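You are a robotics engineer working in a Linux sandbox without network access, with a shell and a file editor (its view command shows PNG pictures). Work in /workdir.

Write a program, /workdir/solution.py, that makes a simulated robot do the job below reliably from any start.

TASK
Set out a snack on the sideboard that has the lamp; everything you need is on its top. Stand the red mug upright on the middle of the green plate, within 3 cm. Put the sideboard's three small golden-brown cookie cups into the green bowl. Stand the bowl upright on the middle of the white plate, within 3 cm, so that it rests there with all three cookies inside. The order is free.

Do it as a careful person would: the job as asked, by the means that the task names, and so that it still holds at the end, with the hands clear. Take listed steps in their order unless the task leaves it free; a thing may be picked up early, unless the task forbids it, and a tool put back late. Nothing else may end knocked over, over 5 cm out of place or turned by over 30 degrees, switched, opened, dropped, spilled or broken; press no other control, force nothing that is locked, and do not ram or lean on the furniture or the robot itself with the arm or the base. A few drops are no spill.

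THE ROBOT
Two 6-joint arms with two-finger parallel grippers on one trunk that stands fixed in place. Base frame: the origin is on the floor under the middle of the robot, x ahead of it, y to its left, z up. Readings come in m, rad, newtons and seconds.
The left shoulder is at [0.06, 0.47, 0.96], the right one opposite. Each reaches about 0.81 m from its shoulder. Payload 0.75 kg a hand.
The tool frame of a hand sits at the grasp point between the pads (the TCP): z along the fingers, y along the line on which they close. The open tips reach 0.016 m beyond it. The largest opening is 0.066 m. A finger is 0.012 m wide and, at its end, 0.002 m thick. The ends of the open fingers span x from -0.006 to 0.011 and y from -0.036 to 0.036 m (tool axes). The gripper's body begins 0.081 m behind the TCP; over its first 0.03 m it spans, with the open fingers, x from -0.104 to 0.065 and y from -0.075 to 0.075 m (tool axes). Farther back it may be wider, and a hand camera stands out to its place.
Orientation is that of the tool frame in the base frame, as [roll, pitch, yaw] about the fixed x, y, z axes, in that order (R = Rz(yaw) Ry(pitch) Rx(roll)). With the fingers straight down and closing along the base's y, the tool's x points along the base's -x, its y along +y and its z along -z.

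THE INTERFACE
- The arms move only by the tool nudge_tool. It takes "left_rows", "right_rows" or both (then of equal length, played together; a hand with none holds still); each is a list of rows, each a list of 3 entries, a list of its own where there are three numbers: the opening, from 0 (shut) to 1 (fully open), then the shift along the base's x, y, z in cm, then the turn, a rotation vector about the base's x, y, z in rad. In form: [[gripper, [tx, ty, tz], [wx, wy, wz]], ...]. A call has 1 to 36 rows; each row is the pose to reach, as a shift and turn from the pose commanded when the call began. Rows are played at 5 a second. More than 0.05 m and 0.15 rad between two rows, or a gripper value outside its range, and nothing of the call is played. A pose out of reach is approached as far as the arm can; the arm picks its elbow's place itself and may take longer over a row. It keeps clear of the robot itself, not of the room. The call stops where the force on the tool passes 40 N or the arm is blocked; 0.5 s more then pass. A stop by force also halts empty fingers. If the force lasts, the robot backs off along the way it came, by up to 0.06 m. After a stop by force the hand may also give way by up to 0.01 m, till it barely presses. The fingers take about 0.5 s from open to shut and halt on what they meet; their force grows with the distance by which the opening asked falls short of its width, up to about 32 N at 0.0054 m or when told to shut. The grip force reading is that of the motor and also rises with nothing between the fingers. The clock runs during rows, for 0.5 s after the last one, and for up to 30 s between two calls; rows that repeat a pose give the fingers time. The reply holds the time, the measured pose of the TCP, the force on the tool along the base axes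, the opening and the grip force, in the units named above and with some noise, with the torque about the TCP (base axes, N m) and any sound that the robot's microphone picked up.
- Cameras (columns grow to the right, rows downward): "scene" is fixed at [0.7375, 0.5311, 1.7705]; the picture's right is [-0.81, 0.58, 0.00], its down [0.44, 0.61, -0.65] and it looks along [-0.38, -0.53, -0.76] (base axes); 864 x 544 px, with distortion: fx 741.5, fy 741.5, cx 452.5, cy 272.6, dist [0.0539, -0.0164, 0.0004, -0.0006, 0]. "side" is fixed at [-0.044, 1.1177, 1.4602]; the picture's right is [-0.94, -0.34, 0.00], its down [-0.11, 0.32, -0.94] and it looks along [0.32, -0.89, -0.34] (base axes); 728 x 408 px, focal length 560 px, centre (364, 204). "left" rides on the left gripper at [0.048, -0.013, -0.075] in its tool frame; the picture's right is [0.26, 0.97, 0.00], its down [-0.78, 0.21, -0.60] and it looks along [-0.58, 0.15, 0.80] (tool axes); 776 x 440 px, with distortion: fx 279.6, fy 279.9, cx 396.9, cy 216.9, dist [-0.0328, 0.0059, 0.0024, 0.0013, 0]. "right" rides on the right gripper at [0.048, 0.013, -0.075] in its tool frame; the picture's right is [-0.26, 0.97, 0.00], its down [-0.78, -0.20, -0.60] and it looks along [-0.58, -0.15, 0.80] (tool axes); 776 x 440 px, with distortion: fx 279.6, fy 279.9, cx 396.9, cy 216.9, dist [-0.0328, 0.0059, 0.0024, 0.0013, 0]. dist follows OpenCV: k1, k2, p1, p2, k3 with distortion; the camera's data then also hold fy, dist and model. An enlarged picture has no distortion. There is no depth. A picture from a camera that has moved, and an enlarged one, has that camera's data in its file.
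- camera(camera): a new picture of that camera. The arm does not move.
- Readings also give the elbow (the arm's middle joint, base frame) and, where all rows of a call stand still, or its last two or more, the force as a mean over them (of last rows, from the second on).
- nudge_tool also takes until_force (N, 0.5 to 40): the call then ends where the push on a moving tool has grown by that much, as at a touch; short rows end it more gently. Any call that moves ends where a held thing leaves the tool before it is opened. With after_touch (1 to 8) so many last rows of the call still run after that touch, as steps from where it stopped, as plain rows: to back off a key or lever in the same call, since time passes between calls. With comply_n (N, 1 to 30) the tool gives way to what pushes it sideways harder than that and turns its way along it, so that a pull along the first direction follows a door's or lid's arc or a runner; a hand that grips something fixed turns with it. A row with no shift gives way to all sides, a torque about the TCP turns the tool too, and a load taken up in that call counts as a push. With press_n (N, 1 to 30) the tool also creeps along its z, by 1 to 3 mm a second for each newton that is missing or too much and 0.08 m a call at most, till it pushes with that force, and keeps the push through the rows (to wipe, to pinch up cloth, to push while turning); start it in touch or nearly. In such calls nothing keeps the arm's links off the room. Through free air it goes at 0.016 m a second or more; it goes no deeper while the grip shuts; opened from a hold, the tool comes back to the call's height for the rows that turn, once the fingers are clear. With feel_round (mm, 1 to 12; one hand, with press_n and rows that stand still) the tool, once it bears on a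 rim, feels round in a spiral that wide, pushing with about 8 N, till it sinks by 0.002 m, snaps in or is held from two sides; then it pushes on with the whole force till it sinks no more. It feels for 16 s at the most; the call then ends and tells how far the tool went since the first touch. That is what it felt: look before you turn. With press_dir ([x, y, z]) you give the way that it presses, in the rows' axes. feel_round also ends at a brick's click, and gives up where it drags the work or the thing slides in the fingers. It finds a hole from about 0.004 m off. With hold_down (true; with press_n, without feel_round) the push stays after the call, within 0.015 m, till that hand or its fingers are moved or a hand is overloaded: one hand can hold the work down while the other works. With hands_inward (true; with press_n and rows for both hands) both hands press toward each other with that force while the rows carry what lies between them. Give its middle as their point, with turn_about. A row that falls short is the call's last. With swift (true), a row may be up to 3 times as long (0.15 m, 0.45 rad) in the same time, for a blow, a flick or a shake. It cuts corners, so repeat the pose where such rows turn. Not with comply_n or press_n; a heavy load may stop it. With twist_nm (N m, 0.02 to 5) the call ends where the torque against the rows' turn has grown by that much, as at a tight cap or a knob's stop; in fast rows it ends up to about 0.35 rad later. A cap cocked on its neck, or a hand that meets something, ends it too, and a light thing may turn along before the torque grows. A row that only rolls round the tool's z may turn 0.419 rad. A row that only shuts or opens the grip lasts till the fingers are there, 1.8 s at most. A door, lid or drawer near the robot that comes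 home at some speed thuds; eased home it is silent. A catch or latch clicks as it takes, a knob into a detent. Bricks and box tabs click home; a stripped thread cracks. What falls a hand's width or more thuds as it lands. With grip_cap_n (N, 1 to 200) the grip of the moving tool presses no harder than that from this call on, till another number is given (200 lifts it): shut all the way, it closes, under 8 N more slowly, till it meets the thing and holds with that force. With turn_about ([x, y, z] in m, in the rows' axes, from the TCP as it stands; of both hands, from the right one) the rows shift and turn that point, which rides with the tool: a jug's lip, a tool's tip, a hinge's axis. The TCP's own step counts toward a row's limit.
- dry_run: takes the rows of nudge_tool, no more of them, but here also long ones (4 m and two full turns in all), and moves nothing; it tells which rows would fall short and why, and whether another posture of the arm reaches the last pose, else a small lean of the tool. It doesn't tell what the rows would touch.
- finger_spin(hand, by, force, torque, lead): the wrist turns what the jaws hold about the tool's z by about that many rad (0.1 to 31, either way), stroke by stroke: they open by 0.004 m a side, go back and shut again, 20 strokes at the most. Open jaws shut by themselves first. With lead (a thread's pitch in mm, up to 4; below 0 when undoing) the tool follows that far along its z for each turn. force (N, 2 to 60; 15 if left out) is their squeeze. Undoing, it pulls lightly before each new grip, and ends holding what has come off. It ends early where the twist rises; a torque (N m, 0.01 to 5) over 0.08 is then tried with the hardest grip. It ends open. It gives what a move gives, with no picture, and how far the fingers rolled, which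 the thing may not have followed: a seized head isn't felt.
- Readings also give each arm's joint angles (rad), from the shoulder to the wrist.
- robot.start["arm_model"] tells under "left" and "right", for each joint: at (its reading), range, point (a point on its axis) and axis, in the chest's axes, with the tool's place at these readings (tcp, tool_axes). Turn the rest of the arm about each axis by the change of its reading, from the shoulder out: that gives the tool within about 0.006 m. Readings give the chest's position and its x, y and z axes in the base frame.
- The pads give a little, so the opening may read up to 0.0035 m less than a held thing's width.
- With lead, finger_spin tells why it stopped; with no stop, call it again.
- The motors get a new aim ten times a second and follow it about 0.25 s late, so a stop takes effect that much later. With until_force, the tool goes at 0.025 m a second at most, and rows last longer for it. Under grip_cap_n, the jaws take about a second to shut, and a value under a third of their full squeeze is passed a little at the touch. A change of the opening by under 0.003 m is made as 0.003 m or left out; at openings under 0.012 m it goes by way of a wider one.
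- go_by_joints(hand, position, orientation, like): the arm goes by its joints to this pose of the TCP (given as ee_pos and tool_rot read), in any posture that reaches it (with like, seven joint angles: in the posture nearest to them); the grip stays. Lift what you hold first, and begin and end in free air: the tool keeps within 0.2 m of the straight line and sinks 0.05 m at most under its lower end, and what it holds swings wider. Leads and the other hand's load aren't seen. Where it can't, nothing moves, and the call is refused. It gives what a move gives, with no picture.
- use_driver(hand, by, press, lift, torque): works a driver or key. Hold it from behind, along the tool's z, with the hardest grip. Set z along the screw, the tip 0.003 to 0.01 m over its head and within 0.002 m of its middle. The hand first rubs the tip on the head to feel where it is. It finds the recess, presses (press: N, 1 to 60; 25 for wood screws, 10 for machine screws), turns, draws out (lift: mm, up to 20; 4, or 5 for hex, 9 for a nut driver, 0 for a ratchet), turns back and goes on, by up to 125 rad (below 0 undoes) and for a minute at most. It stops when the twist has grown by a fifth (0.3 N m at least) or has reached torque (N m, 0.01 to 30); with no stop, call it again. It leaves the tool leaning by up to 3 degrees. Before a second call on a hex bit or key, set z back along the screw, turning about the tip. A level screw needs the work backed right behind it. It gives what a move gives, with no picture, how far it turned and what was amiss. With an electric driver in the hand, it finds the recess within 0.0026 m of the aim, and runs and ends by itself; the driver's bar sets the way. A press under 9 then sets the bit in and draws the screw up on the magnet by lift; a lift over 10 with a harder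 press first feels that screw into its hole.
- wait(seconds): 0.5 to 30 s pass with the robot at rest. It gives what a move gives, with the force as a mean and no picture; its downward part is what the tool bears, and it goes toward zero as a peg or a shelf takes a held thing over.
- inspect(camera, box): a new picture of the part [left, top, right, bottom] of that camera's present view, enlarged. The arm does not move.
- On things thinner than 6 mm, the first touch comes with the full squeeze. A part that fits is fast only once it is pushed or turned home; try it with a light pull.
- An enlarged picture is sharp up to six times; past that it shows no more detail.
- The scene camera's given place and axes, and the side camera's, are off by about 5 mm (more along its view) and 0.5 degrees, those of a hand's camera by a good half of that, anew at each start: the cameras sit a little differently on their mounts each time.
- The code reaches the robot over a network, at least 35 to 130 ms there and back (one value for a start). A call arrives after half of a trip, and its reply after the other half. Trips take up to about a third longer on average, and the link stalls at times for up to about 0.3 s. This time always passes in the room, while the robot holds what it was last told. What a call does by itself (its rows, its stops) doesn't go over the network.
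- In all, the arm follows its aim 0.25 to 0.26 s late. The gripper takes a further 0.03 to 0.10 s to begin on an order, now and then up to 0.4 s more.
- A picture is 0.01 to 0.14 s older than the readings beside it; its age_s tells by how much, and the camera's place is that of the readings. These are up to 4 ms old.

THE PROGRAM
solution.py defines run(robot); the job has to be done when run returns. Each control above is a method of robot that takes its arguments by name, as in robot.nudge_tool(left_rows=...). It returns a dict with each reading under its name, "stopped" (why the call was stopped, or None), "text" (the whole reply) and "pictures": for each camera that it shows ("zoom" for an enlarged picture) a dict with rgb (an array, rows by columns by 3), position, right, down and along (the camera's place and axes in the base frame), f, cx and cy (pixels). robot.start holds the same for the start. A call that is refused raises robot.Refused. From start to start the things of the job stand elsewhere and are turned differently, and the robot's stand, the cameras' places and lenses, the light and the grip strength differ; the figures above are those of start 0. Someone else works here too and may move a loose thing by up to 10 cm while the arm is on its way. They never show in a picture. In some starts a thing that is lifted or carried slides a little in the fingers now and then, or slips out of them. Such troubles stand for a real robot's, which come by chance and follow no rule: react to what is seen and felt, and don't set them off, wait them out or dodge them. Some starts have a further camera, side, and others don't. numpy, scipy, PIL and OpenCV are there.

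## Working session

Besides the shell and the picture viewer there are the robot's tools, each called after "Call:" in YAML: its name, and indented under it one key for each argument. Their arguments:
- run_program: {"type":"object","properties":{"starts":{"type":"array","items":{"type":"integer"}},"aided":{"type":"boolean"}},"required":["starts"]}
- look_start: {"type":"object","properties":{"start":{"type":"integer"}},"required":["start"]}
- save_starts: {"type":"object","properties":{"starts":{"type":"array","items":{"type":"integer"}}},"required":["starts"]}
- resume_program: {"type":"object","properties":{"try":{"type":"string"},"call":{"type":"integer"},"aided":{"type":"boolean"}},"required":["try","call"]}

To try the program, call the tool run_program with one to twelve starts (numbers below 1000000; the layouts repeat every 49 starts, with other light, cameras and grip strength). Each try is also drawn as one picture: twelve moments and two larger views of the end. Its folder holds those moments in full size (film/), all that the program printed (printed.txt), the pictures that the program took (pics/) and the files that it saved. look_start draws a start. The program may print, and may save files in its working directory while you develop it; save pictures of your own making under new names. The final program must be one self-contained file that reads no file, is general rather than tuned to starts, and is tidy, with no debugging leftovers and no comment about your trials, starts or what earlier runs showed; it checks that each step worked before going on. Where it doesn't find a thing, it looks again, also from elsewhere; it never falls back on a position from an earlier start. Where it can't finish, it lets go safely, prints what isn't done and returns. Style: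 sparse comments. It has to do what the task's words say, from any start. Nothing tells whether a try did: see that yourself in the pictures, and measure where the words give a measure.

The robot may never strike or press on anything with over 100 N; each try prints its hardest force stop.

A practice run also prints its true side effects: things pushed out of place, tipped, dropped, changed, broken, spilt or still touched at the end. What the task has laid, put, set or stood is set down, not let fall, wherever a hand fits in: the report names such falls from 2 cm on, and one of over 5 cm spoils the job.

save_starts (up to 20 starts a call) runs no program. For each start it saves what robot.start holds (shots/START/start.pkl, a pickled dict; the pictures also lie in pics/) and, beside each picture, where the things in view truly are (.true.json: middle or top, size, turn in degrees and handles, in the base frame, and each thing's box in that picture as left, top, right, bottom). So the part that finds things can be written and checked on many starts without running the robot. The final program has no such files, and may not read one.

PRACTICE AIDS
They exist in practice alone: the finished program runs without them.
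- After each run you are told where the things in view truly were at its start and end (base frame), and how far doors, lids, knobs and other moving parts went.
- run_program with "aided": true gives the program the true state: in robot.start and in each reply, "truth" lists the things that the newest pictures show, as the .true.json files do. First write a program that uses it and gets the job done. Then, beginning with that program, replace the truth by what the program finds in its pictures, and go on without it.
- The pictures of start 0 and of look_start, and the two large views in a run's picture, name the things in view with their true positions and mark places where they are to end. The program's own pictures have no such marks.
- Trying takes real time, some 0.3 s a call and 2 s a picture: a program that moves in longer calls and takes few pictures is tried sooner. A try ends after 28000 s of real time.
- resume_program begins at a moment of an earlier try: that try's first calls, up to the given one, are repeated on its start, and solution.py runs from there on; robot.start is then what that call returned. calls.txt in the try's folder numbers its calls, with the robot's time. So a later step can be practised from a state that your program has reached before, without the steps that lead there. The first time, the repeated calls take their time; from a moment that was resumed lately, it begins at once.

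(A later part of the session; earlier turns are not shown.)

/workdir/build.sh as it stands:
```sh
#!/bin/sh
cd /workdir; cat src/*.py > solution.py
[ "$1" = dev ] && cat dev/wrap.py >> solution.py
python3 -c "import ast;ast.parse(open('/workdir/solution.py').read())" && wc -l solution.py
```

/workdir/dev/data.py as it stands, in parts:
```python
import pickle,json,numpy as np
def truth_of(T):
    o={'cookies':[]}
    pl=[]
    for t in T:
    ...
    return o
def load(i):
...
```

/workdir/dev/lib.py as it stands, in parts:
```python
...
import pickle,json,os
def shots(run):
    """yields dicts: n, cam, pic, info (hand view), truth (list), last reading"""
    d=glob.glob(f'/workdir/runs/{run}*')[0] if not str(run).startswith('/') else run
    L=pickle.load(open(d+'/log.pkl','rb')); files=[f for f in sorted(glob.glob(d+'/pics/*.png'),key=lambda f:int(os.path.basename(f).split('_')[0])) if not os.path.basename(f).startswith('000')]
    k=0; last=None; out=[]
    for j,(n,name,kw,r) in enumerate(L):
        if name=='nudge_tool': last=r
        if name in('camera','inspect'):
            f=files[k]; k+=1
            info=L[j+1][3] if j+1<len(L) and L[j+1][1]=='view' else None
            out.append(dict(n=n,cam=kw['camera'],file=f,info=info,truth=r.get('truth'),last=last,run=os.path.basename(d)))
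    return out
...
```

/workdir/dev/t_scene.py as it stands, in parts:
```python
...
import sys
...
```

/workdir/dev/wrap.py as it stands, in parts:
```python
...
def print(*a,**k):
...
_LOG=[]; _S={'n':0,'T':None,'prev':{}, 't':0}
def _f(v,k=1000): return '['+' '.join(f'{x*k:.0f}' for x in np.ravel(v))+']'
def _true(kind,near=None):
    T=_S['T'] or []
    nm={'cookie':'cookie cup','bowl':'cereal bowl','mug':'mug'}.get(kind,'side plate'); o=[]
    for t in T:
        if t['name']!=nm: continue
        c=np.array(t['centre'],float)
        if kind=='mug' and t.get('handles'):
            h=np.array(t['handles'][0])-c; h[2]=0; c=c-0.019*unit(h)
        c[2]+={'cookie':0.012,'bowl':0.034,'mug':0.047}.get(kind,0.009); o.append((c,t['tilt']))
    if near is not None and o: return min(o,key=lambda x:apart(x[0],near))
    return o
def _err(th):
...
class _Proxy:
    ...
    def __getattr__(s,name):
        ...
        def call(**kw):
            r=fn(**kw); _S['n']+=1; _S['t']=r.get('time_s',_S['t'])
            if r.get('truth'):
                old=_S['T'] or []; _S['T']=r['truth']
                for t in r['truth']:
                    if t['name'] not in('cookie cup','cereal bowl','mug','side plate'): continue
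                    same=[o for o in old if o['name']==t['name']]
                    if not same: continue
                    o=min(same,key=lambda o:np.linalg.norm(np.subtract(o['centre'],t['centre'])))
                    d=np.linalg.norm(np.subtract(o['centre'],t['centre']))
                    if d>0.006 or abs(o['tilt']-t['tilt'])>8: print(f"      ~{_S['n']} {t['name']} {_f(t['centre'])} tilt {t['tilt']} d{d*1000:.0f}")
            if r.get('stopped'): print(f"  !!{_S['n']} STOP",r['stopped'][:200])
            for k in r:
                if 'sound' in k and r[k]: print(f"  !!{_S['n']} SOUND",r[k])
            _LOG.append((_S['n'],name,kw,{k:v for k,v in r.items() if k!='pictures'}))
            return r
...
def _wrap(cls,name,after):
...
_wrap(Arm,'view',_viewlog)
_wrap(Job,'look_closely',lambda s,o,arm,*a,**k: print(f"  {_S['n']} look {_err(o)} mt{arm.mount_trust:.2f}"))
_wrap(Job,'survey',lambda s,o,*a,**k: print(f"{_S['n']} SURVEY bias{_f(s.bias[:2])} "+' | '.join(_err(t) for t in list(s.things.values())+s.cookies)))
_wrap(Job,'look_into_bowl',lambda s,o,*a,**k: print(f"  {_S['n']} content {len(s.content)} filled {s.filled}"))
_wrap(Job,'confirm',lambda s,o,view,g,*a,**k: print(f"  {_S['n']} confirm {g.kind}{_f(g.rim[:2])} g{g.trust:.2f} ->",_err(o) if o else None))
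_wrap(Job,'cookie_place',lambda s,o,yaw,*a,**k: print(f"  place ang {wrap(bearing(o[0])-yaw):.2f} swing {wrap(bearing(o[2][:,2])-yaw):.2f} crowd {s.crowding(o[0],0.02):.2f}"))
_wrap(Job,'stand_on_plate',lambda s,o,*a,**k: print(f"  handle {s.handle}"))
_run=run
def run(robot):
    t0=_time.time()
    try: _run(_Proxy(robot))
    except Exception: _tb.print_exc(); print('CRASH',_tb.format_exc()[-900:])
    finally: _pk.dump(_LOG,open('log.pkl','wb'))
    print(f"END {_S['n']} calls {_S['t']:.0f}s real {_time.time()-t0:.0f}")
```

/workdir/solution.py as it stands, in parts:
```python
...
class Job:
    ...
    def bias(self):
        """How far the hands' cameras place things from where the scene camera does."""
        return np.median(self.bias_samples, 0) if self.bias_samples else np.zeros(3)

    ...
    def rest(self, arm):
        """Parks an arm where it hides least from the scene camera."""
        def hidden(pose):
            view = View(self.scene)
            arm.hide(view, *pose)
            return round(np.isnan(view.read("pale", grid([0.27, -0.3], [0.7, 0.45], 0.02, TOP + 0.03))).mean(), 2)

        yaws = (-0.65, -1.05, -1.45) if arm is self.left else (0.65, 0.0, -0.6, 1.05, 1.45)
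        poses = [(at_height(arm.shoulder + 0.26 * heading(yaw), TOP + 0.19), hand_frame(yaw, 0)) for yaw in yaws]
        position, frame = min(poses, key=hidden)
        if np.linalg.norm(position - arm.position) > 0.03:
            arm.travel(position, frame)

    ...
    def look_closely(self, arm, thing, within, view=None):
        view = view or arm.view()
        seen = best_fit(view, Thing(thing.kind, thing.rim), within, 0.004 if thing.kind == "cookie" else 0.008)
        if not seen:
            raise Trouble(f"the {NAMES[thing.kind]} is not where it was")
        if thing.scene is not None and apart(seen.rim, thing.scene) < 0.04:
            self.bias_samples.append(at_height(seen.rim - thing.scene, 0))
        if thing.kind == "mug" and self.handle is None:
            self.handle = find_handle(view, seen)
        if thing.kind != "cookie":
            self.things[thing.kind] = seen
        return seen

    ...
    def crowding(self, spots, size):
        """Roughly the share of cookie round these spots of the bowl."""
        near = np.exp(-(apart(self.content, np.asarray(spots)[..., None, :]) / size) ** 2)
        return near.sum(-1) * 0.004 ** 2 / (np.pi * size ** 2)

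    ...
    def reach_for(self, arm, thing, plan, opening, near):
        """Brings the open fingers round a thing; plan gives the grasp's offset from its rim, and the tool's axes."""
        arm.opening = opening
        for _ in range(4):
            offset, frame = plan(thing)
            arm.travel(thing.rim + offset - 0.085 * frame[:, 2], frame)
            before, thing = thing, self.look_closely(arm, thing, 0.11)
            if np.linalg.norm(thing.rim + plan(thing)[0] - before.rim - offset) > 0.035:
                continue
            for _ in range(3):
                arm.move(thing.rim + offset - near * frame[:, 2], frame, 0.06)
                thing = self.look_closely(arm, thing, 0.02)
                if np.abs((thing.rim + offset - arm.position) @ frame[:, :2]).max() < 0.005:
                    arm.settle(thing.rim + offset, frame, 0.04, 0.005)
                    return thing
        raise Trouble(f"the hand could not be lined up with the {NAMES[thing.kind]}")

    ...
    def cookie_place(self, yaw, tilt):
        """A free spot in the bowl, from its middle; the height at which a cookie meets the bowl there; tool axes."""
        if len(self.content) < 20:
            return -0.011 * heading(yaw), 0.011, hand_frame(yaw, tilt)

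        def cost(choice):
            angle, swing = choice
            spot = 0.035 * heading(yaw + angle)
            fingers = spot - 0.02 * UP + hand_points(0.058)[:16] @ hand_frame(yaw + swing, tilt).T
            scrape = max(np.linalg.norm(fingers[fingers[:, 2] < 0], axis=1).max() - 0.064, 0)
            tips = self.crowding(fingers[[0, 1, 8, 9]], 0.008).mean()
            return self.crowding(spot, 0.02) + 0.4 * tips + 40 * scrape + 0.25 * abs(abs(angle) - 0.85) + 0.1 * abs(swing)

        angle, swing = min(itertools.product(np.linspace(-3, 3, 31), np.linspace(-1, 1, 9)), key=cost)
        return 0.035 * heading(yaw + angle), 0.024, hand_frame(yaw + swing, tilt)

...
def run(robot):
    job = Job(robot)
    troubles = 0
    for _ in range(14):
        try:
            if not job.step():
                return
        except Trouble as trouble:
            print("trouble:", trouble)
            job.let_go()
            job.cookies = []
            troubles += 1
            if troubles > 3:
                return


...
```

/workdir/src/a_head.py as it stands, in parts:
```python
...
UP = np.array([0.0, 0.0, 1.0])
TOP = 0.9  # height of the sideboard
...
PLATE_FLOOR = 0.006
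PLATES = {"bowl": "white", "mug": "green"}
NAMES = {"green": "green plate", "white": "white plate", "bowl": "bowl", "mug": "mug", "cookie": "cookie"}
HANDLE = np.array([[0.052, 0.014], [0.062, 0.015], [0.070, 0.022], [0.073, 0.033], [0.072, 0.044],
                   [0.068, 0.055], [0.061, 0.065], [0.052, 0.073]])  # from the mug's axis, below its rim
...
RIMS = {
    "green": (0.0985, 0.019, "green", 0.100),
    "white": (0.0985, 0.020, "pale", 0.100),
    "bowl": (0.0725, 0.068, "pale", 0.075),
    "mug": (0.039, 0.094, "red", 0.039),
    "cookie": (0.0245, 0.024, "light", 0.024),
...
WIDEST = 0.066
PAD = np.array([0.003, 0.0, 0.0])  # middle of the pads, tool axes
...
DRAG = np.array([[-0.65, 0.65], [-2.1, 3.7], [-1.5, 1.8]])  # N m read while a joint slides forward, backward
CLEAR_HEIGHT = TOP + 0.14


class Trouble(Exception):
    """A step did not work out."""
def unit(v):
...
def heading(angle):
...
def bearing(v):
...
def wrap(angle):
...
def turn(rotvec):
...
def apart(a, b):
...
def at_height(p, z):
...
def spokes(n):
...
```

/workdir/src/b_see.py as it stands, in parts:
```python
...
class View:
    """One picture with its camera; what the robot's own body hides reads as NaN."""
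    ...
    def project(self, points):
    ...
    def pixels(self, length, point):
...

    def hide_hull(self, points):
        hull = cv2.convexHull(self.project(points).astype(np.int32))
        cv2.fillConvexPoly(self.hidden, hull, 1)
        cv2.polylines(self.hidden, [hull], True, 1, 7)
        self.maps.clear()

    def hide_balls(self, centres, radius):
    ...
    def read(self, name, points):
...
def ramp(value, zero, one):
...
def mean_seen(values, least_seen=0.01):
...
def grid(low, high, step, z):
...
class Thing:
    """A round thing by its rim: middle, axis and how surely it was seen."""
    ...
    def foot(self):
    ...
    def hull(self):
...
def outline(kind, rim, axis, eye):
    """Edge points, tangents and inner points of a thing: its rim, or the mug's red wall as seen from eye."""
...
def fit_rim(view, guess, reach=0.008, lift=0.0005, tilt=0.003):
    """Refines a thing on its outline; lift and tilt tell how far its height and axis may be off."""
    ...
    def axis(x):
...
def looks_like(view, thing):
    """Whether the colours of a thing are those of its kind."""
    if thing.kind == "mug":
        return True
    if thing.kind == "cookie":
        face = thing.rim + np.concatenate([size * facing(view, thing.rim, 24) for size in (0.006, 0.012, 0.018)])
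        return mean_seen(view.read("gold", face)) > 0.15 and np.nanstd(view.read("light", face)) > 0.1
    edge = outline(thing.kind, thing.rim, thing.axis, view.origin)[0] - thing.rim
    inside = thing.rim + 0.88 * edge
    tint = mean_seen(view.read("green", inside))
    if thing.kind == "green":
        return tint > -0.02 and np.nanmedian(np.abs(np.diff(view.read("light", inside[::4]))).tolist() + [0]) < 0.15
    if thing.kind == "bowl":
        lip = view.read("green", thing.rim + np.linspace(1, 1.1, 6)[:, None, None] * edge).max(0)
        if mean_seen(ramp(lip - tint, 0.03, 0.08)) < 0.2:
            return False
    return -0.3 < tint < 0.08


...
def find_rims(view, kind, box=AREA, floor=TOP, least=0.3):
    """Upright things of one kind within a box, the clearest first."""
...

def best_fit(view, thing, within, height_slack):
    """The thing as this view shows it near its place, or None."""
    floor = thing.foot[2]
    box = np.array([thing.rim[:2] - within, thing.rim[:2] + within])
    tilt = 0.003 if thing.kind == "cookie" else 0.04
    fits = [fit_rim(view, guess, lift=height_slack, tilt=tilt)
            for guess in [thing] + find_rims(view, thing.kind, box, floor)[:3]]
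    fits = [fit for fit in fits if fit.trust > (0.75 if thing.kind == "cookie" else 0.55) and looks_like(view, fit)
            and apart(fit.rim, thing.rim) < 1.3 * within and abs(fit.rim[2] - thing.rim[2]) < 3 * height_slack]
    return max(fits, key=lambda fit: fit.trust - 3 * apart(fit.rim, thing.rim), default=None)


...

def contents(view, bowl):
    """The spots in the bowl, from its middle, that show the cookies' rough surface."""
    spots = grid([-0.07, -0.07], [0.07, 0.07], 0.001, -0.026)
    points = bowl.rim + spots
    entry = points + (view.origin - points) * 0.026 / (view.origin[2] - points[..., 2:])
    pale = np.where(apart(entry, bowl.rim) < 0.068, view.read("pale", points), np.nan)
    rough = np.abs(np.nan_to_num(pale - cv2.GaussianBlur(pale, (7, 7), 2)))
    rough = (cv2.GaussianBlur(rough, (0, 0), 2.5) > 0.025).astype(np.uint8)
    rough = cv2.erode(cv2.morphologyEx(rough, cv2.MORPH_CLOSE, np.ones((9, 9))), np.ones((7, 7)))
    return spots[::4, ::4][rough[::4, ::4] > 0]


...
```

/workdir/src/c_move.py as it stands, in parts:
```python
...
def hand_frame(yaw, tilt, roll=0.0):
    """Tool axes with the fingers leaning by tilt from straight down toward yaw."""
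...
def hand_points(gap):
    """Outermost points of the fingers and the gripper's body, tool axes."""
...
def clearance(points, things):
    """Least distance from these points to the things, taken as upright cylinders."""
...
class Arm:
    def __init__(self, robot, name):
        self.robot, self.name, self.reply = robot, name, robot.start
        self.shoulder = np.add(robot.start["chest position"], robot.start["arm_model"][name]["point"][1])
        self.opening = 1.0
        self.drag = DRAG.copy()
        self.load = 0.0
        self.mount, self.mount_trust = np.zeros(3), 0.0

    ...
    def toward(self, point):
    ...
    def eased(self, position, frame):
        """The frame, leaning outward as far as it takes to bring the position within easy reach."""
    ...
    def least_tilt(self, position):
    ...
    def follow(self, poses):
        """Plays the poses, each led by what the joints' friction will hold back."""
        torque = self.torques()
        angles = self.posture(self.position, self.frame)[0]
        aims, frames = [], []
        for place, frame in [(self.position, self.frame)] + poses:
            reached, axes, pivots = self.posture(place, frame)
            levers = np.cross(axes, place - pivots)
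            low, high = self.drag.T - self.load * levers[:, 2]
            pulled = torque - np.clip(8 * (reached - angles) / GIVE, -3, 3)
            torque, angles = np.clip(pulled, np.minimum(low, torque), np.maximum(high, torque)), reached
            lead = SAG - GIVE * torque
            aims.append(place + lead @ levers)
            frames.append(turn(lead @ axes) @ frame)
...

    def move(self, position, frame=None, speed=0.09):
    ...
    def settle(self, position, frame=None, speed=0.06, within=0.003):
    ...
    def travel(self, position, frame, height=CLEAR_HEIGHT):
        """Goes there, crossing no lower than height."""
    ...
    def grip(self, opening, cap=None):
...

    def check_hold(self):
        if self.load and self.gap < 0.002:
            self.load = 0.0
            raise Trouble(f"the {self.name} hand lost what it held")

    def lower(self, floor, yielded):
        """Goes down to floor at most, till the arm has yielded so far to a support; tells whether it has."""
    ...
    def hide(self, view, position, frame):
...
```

View /workdir/dev/t.png

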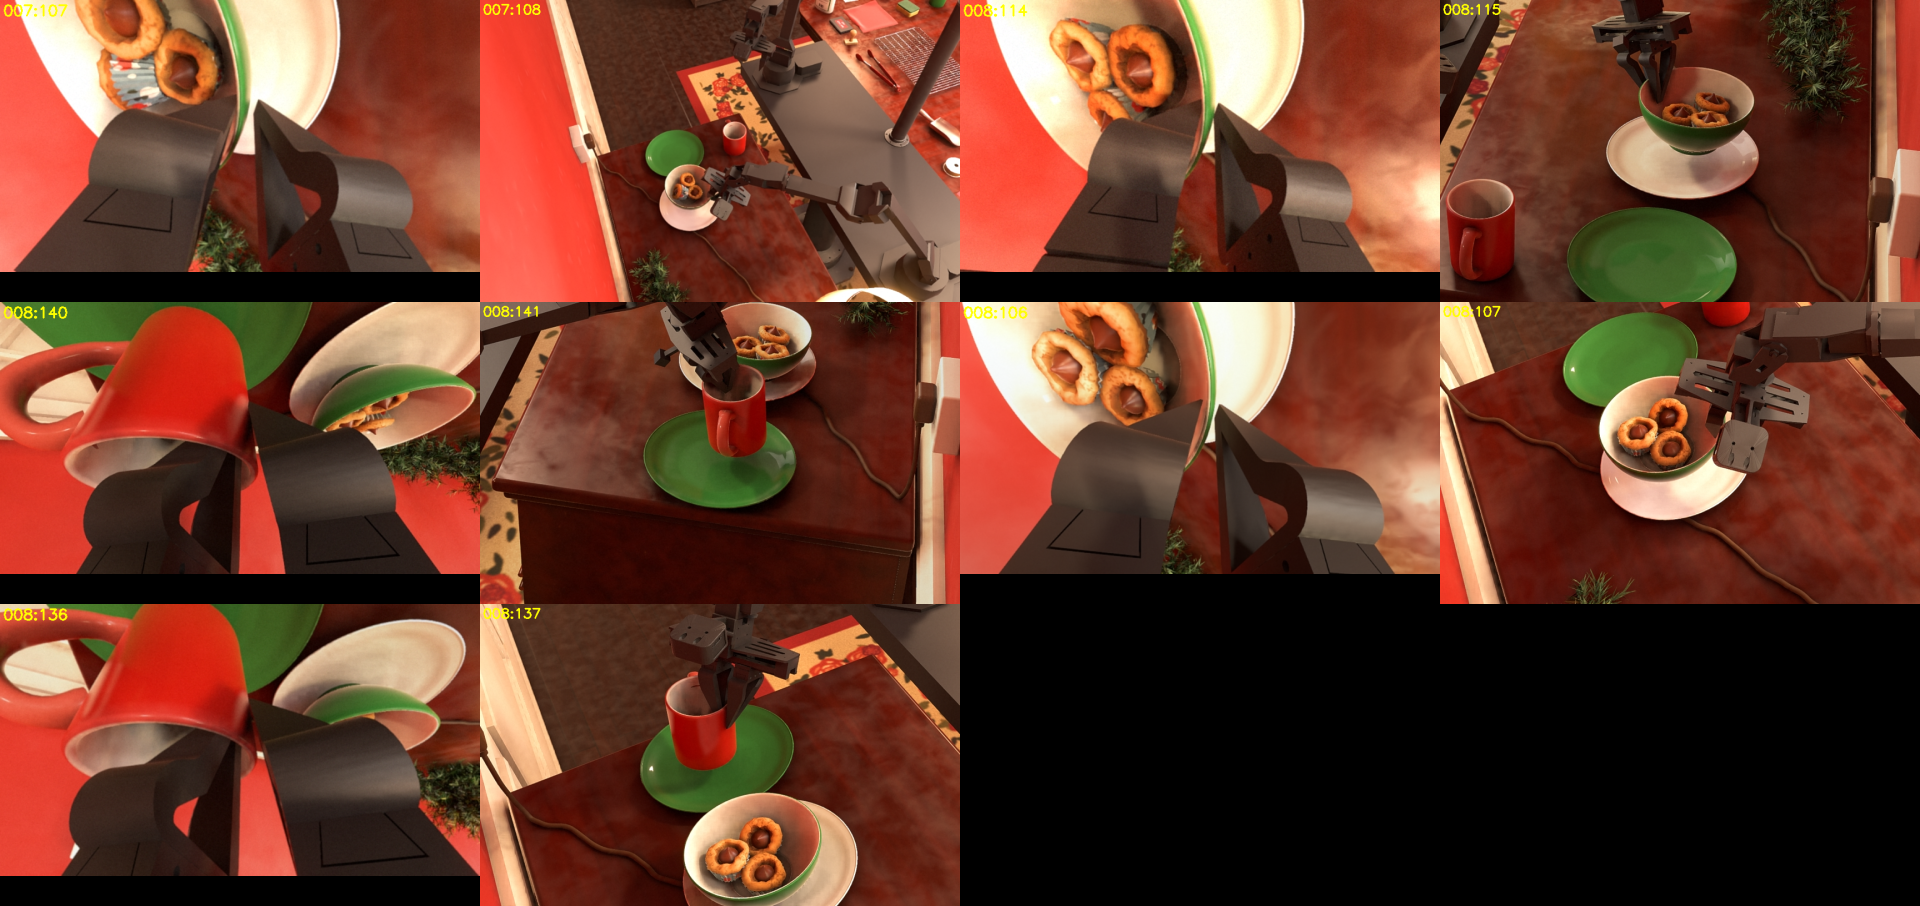

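```bash
cd /workdir; python3 - <<'E'
import re
p='src/a_head.py'; s=open(p).read()
s=s.replace('"green": (0.0985,','"green": (0.100,').replace('"white": (0.0985,','"white": (0.100,').replace('"bowl": (0.0725,','"bowl": (0.074,')
s=s.replace('''CLEAR_HEIGHT = TOP + 0.14
''','''CLEAR_HEIGHT = TOP + 0.14
LOOKOUTS = (("left", 0.30, 0.20), ("left", 0.42, 0.12), ("left", 0.45, 0.30), ("left", 0.30, 0.34),
            ("left", 0.28, 0.05), ("right", 0.28, -0.22), ("right", 0.42, -0.15))
''')
open(p,'w').write(s)

p='src/b_see.py'; s=open(p).read()
s=s.replace('''    def hide_hull(self, points):''','''    def at_level(self, point, z):
        return point + (self.origin - point) * (z - point[..., 2:]) / (self.origin[2] - point[..., 2:])

    def hide_hull(self, points):''')
s=s.replace('''    if thing.kind == "bowl":
        lip = view.read("green", thing.rim + np.linspace(1, 1.1, 6)[:, None, None] * edge).max(0)
        if mean_seen(ramp(lip - tint, 0.03, 0.08)) < 0.2:
            return False
    return -0.3 < tint < 0.08
''','''    lip = view.read("green", thing.rim + np.linspace(0.94, 1.1, 9)[:, None, None] * edge).max(0)
    green_lip = mean_seen(ramp(lip - tint, 0.03, 0.08)) > (0.2 if thing.kind == "bowl" else 0.3)
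    return -0.3 < tint < 0.08 and green_lip == (thing.kind == "bowl")
''')
a=s.index('def best_fit'); b=s.index('def contents')
s=s[:a]+'''def best_fit(view, thing, within, levelled=False):
    """The thing as this view shows it near its place, or None; levelled, it is set at its expected height."""
    slack = 0.002 + 0.02 * np.linalg.norm(view.origin - thing.rim)
    box = np.array([thing.rim[:2] - within, thing.rim[:2] + within])
    least, tilt = (0.75, 0.003) if thing.kind == "cookie" else (0.55, 0.04)
    fits = []
    for guess in [thing] + find_rims(view, thing.kind, box, thing.foot[2])[:3]:
        fit = fit_rim(view, guess, lift=slack, tilt=tilt)
        if fit.trust > least and abs(fit.rim[2] - thing.rim[2]) < 0.004 + 3 * slack and looks_like(view, fit):
            if levelled:
                fit.rim = view.at_level(fit.rim, thing.rim[2])
            if apart(fit.rim, thing.rim) < 1.3 * within:
                fits.append(fit)
    return max(fits, key=lambda fit: fit.trust - 2 * apart(fit.rim, thing.rim), default=None)


def handle_votes(view, mug):
    """For each way round an upright mug, how much this view speaks for a handle there."""
    view.hide_hull(mug.hull())
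    bow = mug.rim + HANDLE[:, :1] * spokes(48)[:, None] - HANDLE[:, 1:] * UP
    across = 0.011 * unit(np.cross(np.gradient(bow, axis=1), bow - view.origin))
    ridge = view.read("glow", bow) - np.fmax(view.read("glow", bow + across), view.read("glow", bow - across))
    votes = np.nansum(np.clip(ridge / 0.3, 0, 1) - 0.3, 1) / len(HANDLE)
    return (np.roll(votes, 1) + 2 * votes + np.roll(votes, -1)) / 4


'''+s[b:]
s=s.replace('''    entry = points + (view.origin - points) * 0.026 / (view.origin[2] - points[..., 2:])
    pale = np.where(apart(entry, bowl.rim) < 0.068,''','''    pale = np.where(apart(view.at_level(points, bowl.rim[2]), bowl.rim) < 0.068,''')
open(p,'w').write(s)

p='src/c_move.py'; s=open(p).read()
s=s.replace('''        self.load = 0.0
        self.mount, self''','''        self.load, self.held_gap, self.taken = 0.0, 0.0, None
        self.mount, self''')
s=s.replace('''    def check_hold(self):
        if self.load and self.gap < 0.002:
            self.load = 0.0
            raise Trouble(f"the {self.name} hand lost what it held")
''','''    def take(self, thing, cap, widths, weight):
        """Shuts the fingers on a thing; gives its rim in tool axes."""
        self.grip(0, cap)
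        self.held_gap, self.taken = self.gap, (self.position, self.frame)
        if not widths[0] < self.gap < widths[1]:
            raise Trouble(f"the fingers missed the {NAMES[thing.kind]}")
        self.load = weight
        return (thing.rim - self.position) @ self.frame

    def check_hold(self):
        if self.load and self.gap < 0.45 * self.held_gap:
            self.load = 0.0
            raise Trouble(f"the {self.name} hand lost what it held")

    def release(self):
        self.load, self.taken = 0.0, None
        self.grip(0.88 if self.held_gap > 0.025 else 0.42)
        self.move(self.position - 0.055 * unit(self.frame[:, 2] - 0.2 * UP), speed=0.05)

    def put_back(self):
        if self.load:
            position, frame = self.taken
            self.travel(position + 0.02 * UP, frame, max(self.position[2], position[2] + 0.02))
            self.lower(position[2] - 0.004, 0.006)
        if self.taken:
            self.release()
''')
s=s.replace("self.drag.T","DRAG.T").replace("        self.drag = DRAG.copy()\n","")
open(p,'w').write(s)
E
cat > src/d_job.py <<'E'


# ---------------------------------------------------------------- the job

class Job:
    def __init__(self, robot):
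        self.robot = robot
        self.arms = {name: Arm(robot, name) for name in ("left", "right")}
        self.scene = robot.start["pictures"]["scene"]
        self.things, self.cookies, self.misses = {}, [], []
        self.lifted, self.content = 0, np.zeros((0, 3))
        self.votes = np.zeros(48)
        self.bias_samples = []
        self.tries = {"cookie": 10, "bowl": 5, "mug": 5}
        self.stale = True

    @property
    def bias(self):
        """How far the hands' cameras place things from where the scene camera does."""
        return np.median(self.bias_samples, 0) if self.bias_samples else np.zeros(3)

    @property
    def filled(self):
        return min(self.lifted, int(len(self.content) / 125 + 0.5))

    @property
    def handle(self):
        return spokes(48)[np.argmax(self.votes)] * (self.votes.max() > 0)

    def known(self, kind):
        if kind not in self.things:
            raise Trouble(f"the {NAMES[kind]} is not to be seen")
        return self.things[kind]

    def others(self, thing):
        return [other for other in list(self.things.values()) + self.cookies if apart(other.rim, thing.rim) > 0.02]

    def standing(self, kind, point):
        """An upright thing at this point, on the top or on a plate."""
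        plates = [thing for name, thing in self.things.items() if name in PLATES.values() and kind in PLATES]
        floor = TOP + PLATE_FLOOR * any(apart(plate.rim, point) < 0.08 for plate in plates)
        return Thing(kind, at_height(point, floor + RIMS[kind][1]))

    # ------------------------------------------------------------ looking

    def rest(self, arm):
        """Parks an arm where it hides least from the scene camera."""
        def hidden(pose):
            view = View(self.scene)
            arm.hide(view, *pose)
            return round(np.isnan(view.read("pale", grid([0.27, -0.3], [0.7, 0.45], 0.02, TOP + 0.03))).mean(), 2)

        yaws = (-0.65, -1.05, -1.45) if arm.name == "left" else (0.65, 0.0, -0.6, 1.05, 1.45)
        poses = [(at_height(arm.shoulder + 0.26 * heading(yaw), TOP + 0.19), hand_frame(yaw, 0)) for yaw in yaws]
        position, frame = min(poses, key=hidden)
        if np.linalg.norm(position - arm.position) > 0.03:
            arm.travel(position, frame)

    def scene_view(self, around=None, size=0.0):
        if around is None:
            picture = self.robot.camera(camera="scene")["pictures"]["scene"]
        else:
            wide = View(self.scene, self.bias)
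            limit = np.array(wide.hidden.shape[::-1])
            half = np.minimum(wide.pixels(size, around) * np.array([1.3, 1.0]), limit / 2)
            middle = np.clip(wide.project(around), half, limit - half)
            box = np.array([middle - half, middle + half]).astype(int).ravel().tolist()
            picture = self.robot.inspect(camera="scene", box=box)["pictures"]["zoom"]
        view = View(picture, self.bias)
        for arm in self.arms.values():
            arm.hide(view, arm.position, arm.frame)
        return view

    def sweep(self):
        """Views of the top from the hands' cameras, one place after another."""
        for name, x, y in LOOKOUTS:
            arm, position = self.arms[name], np.array([x, y, TOP + 0.21])
            self.rest(self.arms["right" if name == "left" else "left"])
            arm.opening = 1.0
            arm.travel(position, hand_frame(arm.toward(position), 0))
            yield arm.view()

    def hide_vessels(self, view, kinds):
        for kind in kinds:
            if kind in PLATES and kind in self.things:
                view.hide_hull(self.things[kind].hull())

    def spot_things(self, view, found, enlarge):
        """Adds to found whichever of the bowl, the mug and the plates this view shows."""
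        for kind in ("bowl", "mug", "green", "white"):
            if kind in found:
                continue
            self.hide_vessels(view, found)
            guesses = find_rims(view, kind)[:3]
            if kind in self.things:
                guesses.insert(int(bool(guesses) and guesses[0].trust > 0.7), self.things[kind])
            for guess in guesses:
                close = self.scene_view(guess.middle, guess.radius + 0.05) if enlarge else view
                self.hide_vessels(close, found)
                seen = best_fit(close, self.standing(kind, guess.rim), 0.025, levelled=True)
                if seen:
                    seen.scene = seen.rim - self.bias if enlarge else None
                    self.things[kind] = seen
                    found.append(kind)
                    break

    def survey(self):
        for arm in self.arms.values():
            self.rest(arm)
        found = []
        self.spot_things(self.scene_view(), found, True)
        for view in self.sweep() if len(found) < 4 else ():
            self.spot_things(view, found, False)
            if len(found) == 4:
                break
        self.things = {kind: self.things[kind] for kind in found}
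        self.stale = False

    def search_cookies(self):
        for view in self.sweep():
            self.hide_vessels(view, PLATES)
            for guess in find_rims(view, "cookie", least=0.5):
                cookie = best_fit(view, guess, 0.008, levelled=True)
                if cookie and all(apart(cookie.rim, known.rim) > 0.04 for known in self.cookies) and sum(
                        apart(cookie.rim, miss.rim) < 0.035 for miss in self.misses) < 2:
                    self.cookies.append(cookie)
            if self.cookies:
                return

    def look_closely(self, arm, thing, within, view=None):
        view = view or arm.view()
        if thing.kind == "cookie":
            self.hide_vessels(view, ["bowl"])
        seen = best_fit(view, Thing(thing.kind, thing.rim), within)
        if not seen:
            raise Trouble(f"the {NAMES[thing.kind]} is not where it was")
        if thing.scene is not None and apart(seen.rim, thing.scene) < 0.035:
            self.bias_samples.append(at_height(seen.rim - thing.scene, 0))
        if thing.kind == "mug":
            self.votes += handle_votes(view, seen)
        if thing.kind != "cookie":
            self.things[thing.kind] = seen
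        return seen

    def look_into_bowl(self):
        arm, bowl = self.arms["left"], self.known("bowl")
        yaw = arm.toward(bowl.rim)
        arm.opening = 1.0
        arm.travel(at_height(bowl.rim - 0.07 * heading(yaw), TOP + 0.16), hand_frame(yaw, 0.05))
        view = arm.view()
        self.content = contents(view, self.look_closely(arm, bowl, 0.11, view))

    def crowding(self, spots, size):
        """Roughly the share of cookie round these spots of the bowl."""
        near = np.exp(-(apart(self.content, np.asarray(spots)[..., None, :]) / size) ** 2)
        return near.sum(-1) * 0.004 ** 2 / (np.pi * size ** 2)

    # ------------------------------------------------------------ handling

    def reach_for(self, arm, thing, plan, opening, near):
        """Brings the open fingers round a thing; plan gives the grasp's offset from its rim, and the tool's axes."""
        arm.opening = opening
        for _ in range(4):
            offset, frame = plan(thing)
            arm.travel(thing.rim + offset - 0.085 * frame[:, 2], frame)
            before, thing = thing, self.look_closely(arm, thing, 0.11)
            if np.linalg.norm(thing.rim + plan(thing)[0] - before.rim - offset) > 0.035:
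                continue
            for _ in range(3):
                arm.move(thing.rim + offset - near * frame[:, 2], frame, 0.06)
                thing = self.look_closely(arm, thing, 0.02)
                if np.abs((thing.rim + offset - arm.position) @ frame[:, :2]).max() < 0.005:
                    arm.settle(thing.rim + offset, frame, 0.04, 0.005)
                    return thing
        raise Trouble(f"the hand could not be lined up with the {NAMES[thing.kind]}")

    def cookie_grasp(self, cookie):
        arm = self.arms["left"]
        tilt = np.clip(arm.least_tilt(at_height(self.known("bowl").rim, TOP + 0.08)), 0.1, 0.35)

        def frame(swing):
            return arm.eased(cookie.rim + 0.03 * UP, hand_frame(arm.toward(cookie.rim) + swing, tilt))

        def cost(swing):
            points = cookie.rim + 0.01 * UP + hand_points(WIDEST) @ frame(swing).T
            return 0.003 * abs(swing) - min(clearance(points, self.others(cookie)), 0.015)

        best = frame(min(np.linspace(-1.6, 1.6, 17), key=cost))
        return 0.01 * UP - best @ PAD, best

    def cookie_place(self, yaw, tilt):
        """A free spot in the bowl, from its middle; the height at which a cookie meets the bowl there; tool axes."""
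        if len(self.content) < 20:
            return -0.011 * heading(yaw), 0.011, hand_frame(yaw, tilt)

        def cost(choice):
            angle, swing = choice
            spot = 0.035 * heading(yaw + angle)
            fingers = spot - 0.02 * UP + hand_points(0.058)[:16] @ hand_frame(yaw + swing, tilt).T
            scrape = max(np.linalg.norm(fingers[fingers[:, 2] < 0], axis=1).max() - 0.064, 0)
            crowd = self.crowding(spot, 0.02) + 0.4 * self.crowding(fingers[[0, 1, 8, 9]], 0.008).mean()
            return crowd + 40 * scrape + 0.25 * abs(abs(angle) - 0.85) + 0.1 * abs(swing)

        angle, swing = min(itertools.product(np.linspace(-3, 3, 31), np.linspace(-1, 1, 9)), key=cost)
        return 0.035 * heading(yaw + angle), 0.024, hand_frame(yaw + swing, tilt)

    def put_cookie(self):
        arm, bowl = self.arms["left"], self.known("bowl")
        cookie = min(self.cookies, key=lambda cookie: apart(cookie.rim, bowl.rim))
        self.misses.append(cookie)
        cookie = self.reach_for(arm, cookie, self.cookie_grasp, 1.0, 0.035)
        held = arm.take(cookie, 4, (0.028, 0.058), 0.3)
        self.cookies = [other for other in self.cookies if apart(other.rim, cookie.rim) > 0.035]
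        self.misses.pop()
        self.lifted += 1
        hang, tilt = arm.position[2] - TOP, np.arccos(-arm.frame[2, 2])
        for _ in range(3):
            yaw = arm.toward(bowl.rim)
            arm.travel(at_height(bowl.rim - 0.04 * heading(yaw), TOP + 0.125), hand_frame(yaw, tilt), TOP + 0.125)
            view = arm.view()
            view.hide_balls([arm.position + arm.frame @ held], 0.029)
            before, bowl = bowl, self.look_closely(arm, bowl, 0.11, view)
            if apart(before.rim, bowl.rim) < 0.03:
                break
        spot, floor, frame = self.cookie_place(yaw, tilt)
        spot, rest = bowl.rim + spot - frame @ held, self.standing("bowl", bowl.rim).foot[2] + floor + hang
        arm.move(at_height(spot, TOP + 0.118), frame)
        arm.move(at_height(spot, rest + 0.03), frame, 0.05)
        arm.move(at_height(spot, rest + 0.014), frame, 0.04)
        arm.lower(rest - 0.001, 0.004)
        arm.release()
        self.look_into_bowl()

    def bowl_grasp(self, bowl):
        arm = self.arms["left"]

        def grasp(swing):
            yaw = arm.toward(bowl.rim) + swing
            frame = arm.eased(bowl.rim - 0.068 * heading(yaw), hand_frame(yaw, 0.42, np.pi / 2))
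            return -0.068 * heading(yaw) - 0.016 * UP - frame @ PAD, frame

        def cost(swing):
            offset, frame = grasp(swing)
            room = clearance(bowl.rim + offset + hand_points(0.03) @ frame.T, self.others(bowl))
            return self.crowding(0.72 * offset, 0.012) + 0.25 * abs(swing) - 60 * min(room, 0.015)

        return grasp(min(np.linspace(-0.8, 0.8, 9), key=cost))

    def mug_grasp(self, mug):
        arm = self.arms["right"]
        tilt = max(0.35, arm.least_tilt(at_height(self.known("green").rim, TOP + 0.115)))
        yaw = arm.toward(mug.rim)
        side = heading(yaw + np.pi / 2)
        if self.handle @ side > 0.6:
            side = -side
        frame = hand_frame(yaw, tilt)
        return 0.037 * side - 0.014 * UP - frame @ PAD, frame

    def stand_on_plate(self, arm, kind, plan):
        plate = self.known(PLATES[kind])
        self.votes[:] *= kind != "mug"
        thing = self.reach_for(arm, self.known(kind), plan, 0.44, 0.042)
        held = arm.take(thing, 200, (0.003, 0.02), 3.0)
        level = self.standing(kind, thing.rim).rim[2] - arm.position[2]
        rest = TOP + PLATE_FLOOR + RIMS[kind][1] - level
        spin = turn((arm.toward(plate.rim) - bearing(arm.frame[:, 2])) * UP)
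        frame, handle = spin @ arm.frame, spin @ self.handle * (kind == "mug")
        for _ in range(3):
            arm.travel(at_height(plate.rim - frame @ held, rest + 0.033), frame, rest + 0.033)
            view = self.scene_view(plate.rim + 0.03 * UP, 0.21)
            thing = Thing(kind, at_height(arm.position + arm.frame @ held, arm.position[2] + level - 0.003))
            thing = best_fit(view, thing, 0.03, levelled=True) or thing
            view.hide_hull(thing.hull())
            before, plate = plate, best_fit(view, plate, 0.11, levelled=True) or plate
            if apart(before.rim, plate.rim) < 0.04:
                break
        target = arm.position + plate.rim - thing.foot - 0.008 * handle
        arm.move(at_height(target, rest + 0.02), frame, 0.04)
        arm.move(at_height(target, rest + 0.008), frame, 0.04)
        arm.lower(rest - 0.01, 0.008)
        self.things.update({kind: self.standing(kind, plate.rim), plate.kind: plate})
        if kind == "mug":
            self.votes = spokes(48) @ handle
        arm.release()
        if kind == "bowl":
            self.look_into_bowl()

    # ------------------------------------------------------------ the plan

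    def on_plate(self, kind):
        if kind not in self.things or PLATES[kind] not in self.things:
            return False
        thing, plate = self.things[kind], self.things[PLATES[kind]]
        bulk = thing.middle + 0.019 * self.handle * (kind == "mug")
        return apart(thing.middle, plate.rim) < 0.022 and apart(bulk, plate.rim) < 0.025 and thing.tilt < 0.15

    def undone(self):
        return ["cookie"] * bool(self.cookies or self.filled < 3) + [kind for kind in PLATES if not self.on_plate(kind)]

    def step(self):
        """Does the next thing that is missing; False when there is none left to try."""
        for arm in self.arms.values():
            arm.put_back()
        if self.stale:
            self.survey()
        if self.content is None:
            self.content = np.zeros((0, 3))
            self.look_into_bowl()
        task = next((task for task in self.undone() if self.tries[task] > 0), None)
        if task is None:
            return False
        self.tries[task] -= 1
        if task == "bowl":
            self.stand_on_plate(self.arms["left"], "bowl", self.bowl_grasp)
        elif task == "mug":
            self.stand_on_plate(self.arms["right"], "mug", self.mug_grasp)
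        else:
            if not self.cookies:
                self.search_cookies()
            if self.cookies:
                self.put_cookie()
            else:
                self.tries[task] = 0
        self.stale = task != "cookie" or not self.cookies
        return True


def run(robot):
    job = Job(robot)
    for _ in range(24):
        try:
            if not job.step():
                break
        except (Trouble, robot.Refused) as trouble:
            print("trouble:", trouble)
            job.stale, job.cookies = True, []
            if job.lifted:
                job.content = None
    for task in job.undone():
        print("not done:", task)
E
python3 - <<'E'
p='/workdir/dev/wrap.py'; s=open(p).read()
s=s.replace("{'cookie':0.012,","{'cookie':0.004,")
a=s.index("_wrap(Job,'confirm'"); b=s.index("_wrap(Job,'cookie_place'")
s=s[:a]+'''_bf=best_fit
def best_fit(view,g,within,levelled=False):
    o=_bf(view,g,within,levelled)
    _LOG.append((_S['n'],'fit',{},dict(kind=g.kind,guess=g.rim.copy(),within=within,levelled=levelled,origin=view.origin.copy(),hidden=np.packbits(view.hidden>0),out=None if o is None else (o.rim.copy(),o.axis.copy(),o.trust))))
    if levelled or o is None: print(f"  {_S['n']} fit {g.kind}{_f(g.rim)} ->",_err(o) if o else None)
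    return o
_wrap(Job,'search_cookies',lambda s,o,*a,**k: print(f"{_S['n']} SURVEY cookies "+' | '.join(_err(t) for t in s.cookies)))
'''+s[b:]
s=s.replace('''print(f"  handle {s.handle}")''','''print(f"  handle {_f(s.handle,100)}")''')
s=s.replace('''mt{arm.mount_trust:.2f}"))''','''mt{arm.mount_trust:.2f}"+(f" handle{_f(s.handle[:2],100)} v{s.votes.max():.2f}" if o.kind=='mug' else '')))''')
s=s.replace('''print(f"      ~{_S['n']} {t['name']} {_f(t['centre'])} tilt {t['tilt']} d{d*1000:.0f}")''','''print(f"      ~{_S['n']} {t['name']} {_f(t['centre'])} tilt {t['tilt']} d{d*1000:.0f}")''')
s=s.replace('''print(f"  !!{_S['n']} STOP",r['stopped'][:200])''','''print(f"!!STOP",r['stopped'][:150])''').replace('''print(f"  !!{_S['n']} SOUND",r[k])''','''print(f"!!SOUND",r[k])''')
s=s.replace('''finally: _pk.dump(_LOG,open('log.pkl','wb'))''','''finally:
        import gzip as _gz
        _pk.dump(_LOG,_gz.open('log.pkl.gz','wb'))''')
open(p,'w').write(s)
p='/workdir/dev/lib.py'; s=open(p).read()
s=s.replace("def shots(run):","""def logof(d):
    import gzip
    return pickle.load(gzip.open(d+'/log.pkl.gz','rb') if os.path.exists(d+'/log.pkl.gz') else open(d+'/log.pkl','rb'))
def shots(run):""").replace("L=pickle.load(open(d+'/log.pkl','rb'))","L=logof(d)")
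s=s.replace("last=last,run=os.path.basename(d)))","last=last,run=os.path.basename(d),fits=[e[3] for e in L if e[1]=='fit' and e[0]==n]))")
s+='''
def view_for(s,f):
    v=View(picture(s)); v.origin=f['origin']; v.hidden=np.unpackbits(f['hidden'])[:v.hidden.size].reshape(v.hidden.shape).copy(); return v
'''
open(p,'w').write(s)
E
./build.sh dev; df -h /workdir | tail -1; du -sh runs
cd dev; python3 t_scene.py green white bowl 2>&1 | cut -c1-600
```

```text
1040 solution.py
/dev/vda        252G  2.1G   80G   3% /
357M	runs
missed white 1 0
missed white 4 0
missed white 5 0
missed white 6 0
missed white 7 0
missed white 9 0
missed white 10 0
missed white 12 0
missed white 16 0
missed white 17 0
missed white 20 0
missed white 21 0
missed white 22 0
missed white 28 0
missed white 29 0
missed white 30 0
missed white 31 0
missed white 33 0
missed white 34 0
missed white 36 0
green true [(0.61, 0.75, 0.82, 11), (0.62, 0.83, 0.75, 4), (0.71, 0.88, 0.8, 19), (0.77, 0.9, 0.85, 12), (0.92, 0.96, 0.96, 13), (0.95, 0.95, 1.0, 2), (0.95, 0.95, 1.0, 24), (0.97, 0.97, 1.0, 21)] 
  false [(0.25, 0.41, 0.6, 6, 33, 50)]
white true [(0.35, 0.54, 0.65, 11), (0.64, 0.79, 0.8, 38), (0.68, 1.0, 0.68, 19), (0.7, 0.83, 0.84, 13), (0.87, 0.98, 0.89, 18), (0.99, 0.99, 1.0, 2), (1.0, 1.0, 1.0, 0), (1.0, 1.0, 1.0, 3)] 
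  false [(0.36, 0.52, 0.68, 6, 32, 50), (0.25, 0.46, 0.55, 33, 34, -7), (0.17, 0.43, 0.4, 7, 35, 4), (0.17, 0.37, 0.46, 6, 78, -29), (0.16, 0.38, 0.41, 3, 29, -2), (0.16, 0.37, 0.43, 2, 31, 8), (0.16, 0.34, 0.48, 33, 23, 48), (0.16, 0.31, 0.51, 12, 33, 10), (0.14, 0.32, 0.43, 26, 32, 35), (0.13, 0.39, 0.33, 34, 71, -29), (0.13, 0.3, 0.44, 5, 41, 43), (0.12, 0.34, 0.36, 11, 73, -32)]
bowl true [(0.63, 0.74, 0.85, 12), (0.68, 0.75, 0.91, 2), (0.69, 0.81, 0.85, 33), (0.71, 0.8, 0.9, 36), (0.76, 0.85, 0.9, 8), (0.76, 0.85, 0.9, 39), (0.76, 0.86, 0.89, 24), (0.76, 0.93, 0.81, 19)] 
  false [(0.3, 0.5, 0.6, 1, 25, 54), (0.29, 0.52, 0.56, 0, 36, -19), (0.25, 0.41, 0.6, 20, 24, 41), (0.23, 0.5, 0.47, 28, 78, 25), (0.23, 0.42, 0.56, 18, 71, 56), (0.23, 0.38, 0.61, 20, 74, 42), (0.23, 0.35, 0.66, 31, 23, 55), (0.22, 0.43, 0.52, 35, 34, 18), (0.22, 0.39, 0.57, 1, 32, 52), (0.22, 0.39, 0.56, 38, 66, 56), (0.22, 0.37, 0.59, 11, 71, 41), (0.2, 0.5, 0.39, 34, 73, 32)]
```

```bash
cd /workdir/dev; cat > t9.py <<'E'
from lib import *
def stats(view,th):
    edge = outline(th.kind, th.rim, th.axis, view.origin)[0] - th.rim
    tint = mean_seen(view.read("green", th.rim+0.88*edge))
    lip = view.read("green", th.rim + np.linspace(0.94, 1.1, 9)[:, None, None] * edge).max(0)
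    return (round(float(tint),2),round(float(mean_seen(ramp(lip - tint, 0.03, 0.08))),2),round(float(mean_seen(ramp(lip - tint, 0.1, 0.16))),2),round(float(mean_seen(ramp(lip, 0.0, 0.06))),2))
out={}
for i in range(40):
    s,T=load(i)
    for cam in ('scene','left','right'):
        v=View(s['pictures'][cam])
        for k in ('white','bowl'):
            g=best_fit.__wrapped__ if 0 else None
            c=[fit_rim(v,f,lift=0.01,tilt=0.04) for f in find_rims(v,k,np.array([T[k][:2]-0.04,T[k][:2]+0.04]))[:2]]
            c=[f for f in c if f.trust>0.7]
            if c: out.setdefault((cam,k),[]).append(stats(v,c[0]))
for k,v in out.items():
    v=np.array(v); print(k,len(v)); 
    for j in range(4): print('    ',np.round(np.percentile(v[:,j],[0,10,50,90,100]),2).tolist())
E
python3 t9.py
```

```text
('scene', 'white') 39
     [-0.16, -0.13, -0.09, -0.04, -0.02]
     [0.07, 0.14, 0.31, 0.51, 0.58]
     [0.0, 0.03, 0.06, 0.08, 0.12]
     [0.0, 0.04, 0.07, 0.08, 0.08]
('scene', 'bowl') 40
     [-0.2, -0.15, -0.11, -0.08, -0.05]
     [0.49, 0.57, 0.66, 0.71, 0.75]
     [0.09, 0.14, 0.23, 0.36, 0.48]
     [0.0, 0.08, 0.16, 0.23, 0.35]
('right', 'white') 1
     [-0.07, -0.07, -0.07, -0.07, -0.07]
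     [0.34, 0.34, 0.34, 0.34, 0.34]
     [0.05, 0.05, 0.05, 0.05, 0.05]
     [0.05, 0.05, 0.05, 0.05, 0.05]
('right', 'bowl') 14
     [-0.15, -0.15, -0.11, -0.09, -0.08]
     [0.67, 0.71, 0.75, 0.81, 0.83]
     [0.06, 0.11, 0.32, 0.54, 0.61]
     [0.1, 0.13, 0.21, 0.29, 0.4]
('left', 'bowl') 21
     [-0.13, -0.12, -0.09, -0.06, -0.03]
     [0.24, 0.53, 0.69, 0.72, 0.75]
     [0.01, 0.18, 0.26, 0.41, 0.51]
     [0.08, 0.22, 0.27, 0.32, 0.36]
('left', 'white') 6
     [-0.08, -0.08, -0.07, -0.03, -0.03]
     [0.0, 0.0, 0.19, 0.4, 0.42]
     [0.0, 0.0, 0.0, 0.0, 0.0]
     [0.0, 0.0, 0.0, 0.01, 0.02]
```

```bash
cd /workdir; python3 - <<'E'
p='src/b_see.py'; s=open(p).read()
s=s.replace('''    green_lip = mean_seen(ramp(lip - tint, 0.03, 0.08)) > (0.2 if thing.kind == "bowl" else 0.3)
    return -0.3 < tint < 0.08 and green_lip == (thing.kind == "bowl")
''','''    return -0.3 < tint < 0.08 and (thing.kind == "white" or mean_seen(ramp(lip - tint, 0.03, 0.08)) > 0.2)
''')
open(p,'w').write(s)
E
./build.sh dev; cd dev; cat > t10.py <<'E'
from lib import *
for run in ('007_start1','008_start2','008_start3'):
    S=shots(run)
    for i,s in enumerate(S):
        if s['info'] and s['info']['load']>1:
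            z=S[i+1]; v=View(picture(z)); h=s['info']['hand']; kind='bowl' if h=='left' else 'mug'
            class R: start=load(int(run.split('start')[1]))[0]
            arm=Arm(R,h); arm.reply=s['last']; arm.hide(v,arm.position,arm.frame)
            T=truth_of(z['truth']); t=T[kind].copy(); t[2]+=0.034 if kind=='bowl' else 0.047
            th=best_fit(v,Thing(kind,t+[0.01,0.005,0]),0.03,True); v.hide_hull(th.hull())
            pk=PLATES[kind]; pl=best_fit(v,Thing(pk,at_height(T[pk],TOP+RIMS[pk][1])+[0.01,0,0]),0.11,True)
            print(run,kind,'est',(pl.rim-th.middle)[:2]*1000,'true',(T[pk]-T[kind])[:2]*1000,th.trust,pl.trust,np.degrees(th.tilt),(pl.rim-th.foot)[:2]*1000)
E
python3 t10.py
```

```text
1039 solution.py
007_start1 bowl est [3.4 9.4] true [0. 6.] 0.65625 1.0 0.8851782912560164 [2.8 9.4]
008_start2 bowl est [-12.8  -7.5] true [-12.  -8.] 1.0125 1.0 0.1507333448123762 [-12.8  -7.4]
008_start2 mug est [-15.  -17.2] true [-15.8 -16.9] 0.9074074074074074 1.0 5.574830476055023 [-19.1 -19.2]
008_start3 bowl est [-12.9 -15.9] true [-13. -14.] 1.0 1.0 4.224018358473835 [-14.9 -14.5]
008_start3 mug est [-10.  -12.3] true [ -8.9 -11.6] 0.8536585365853658 0.8701298701298701 3.0979444451017395 [-12.3 -11.4]
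```

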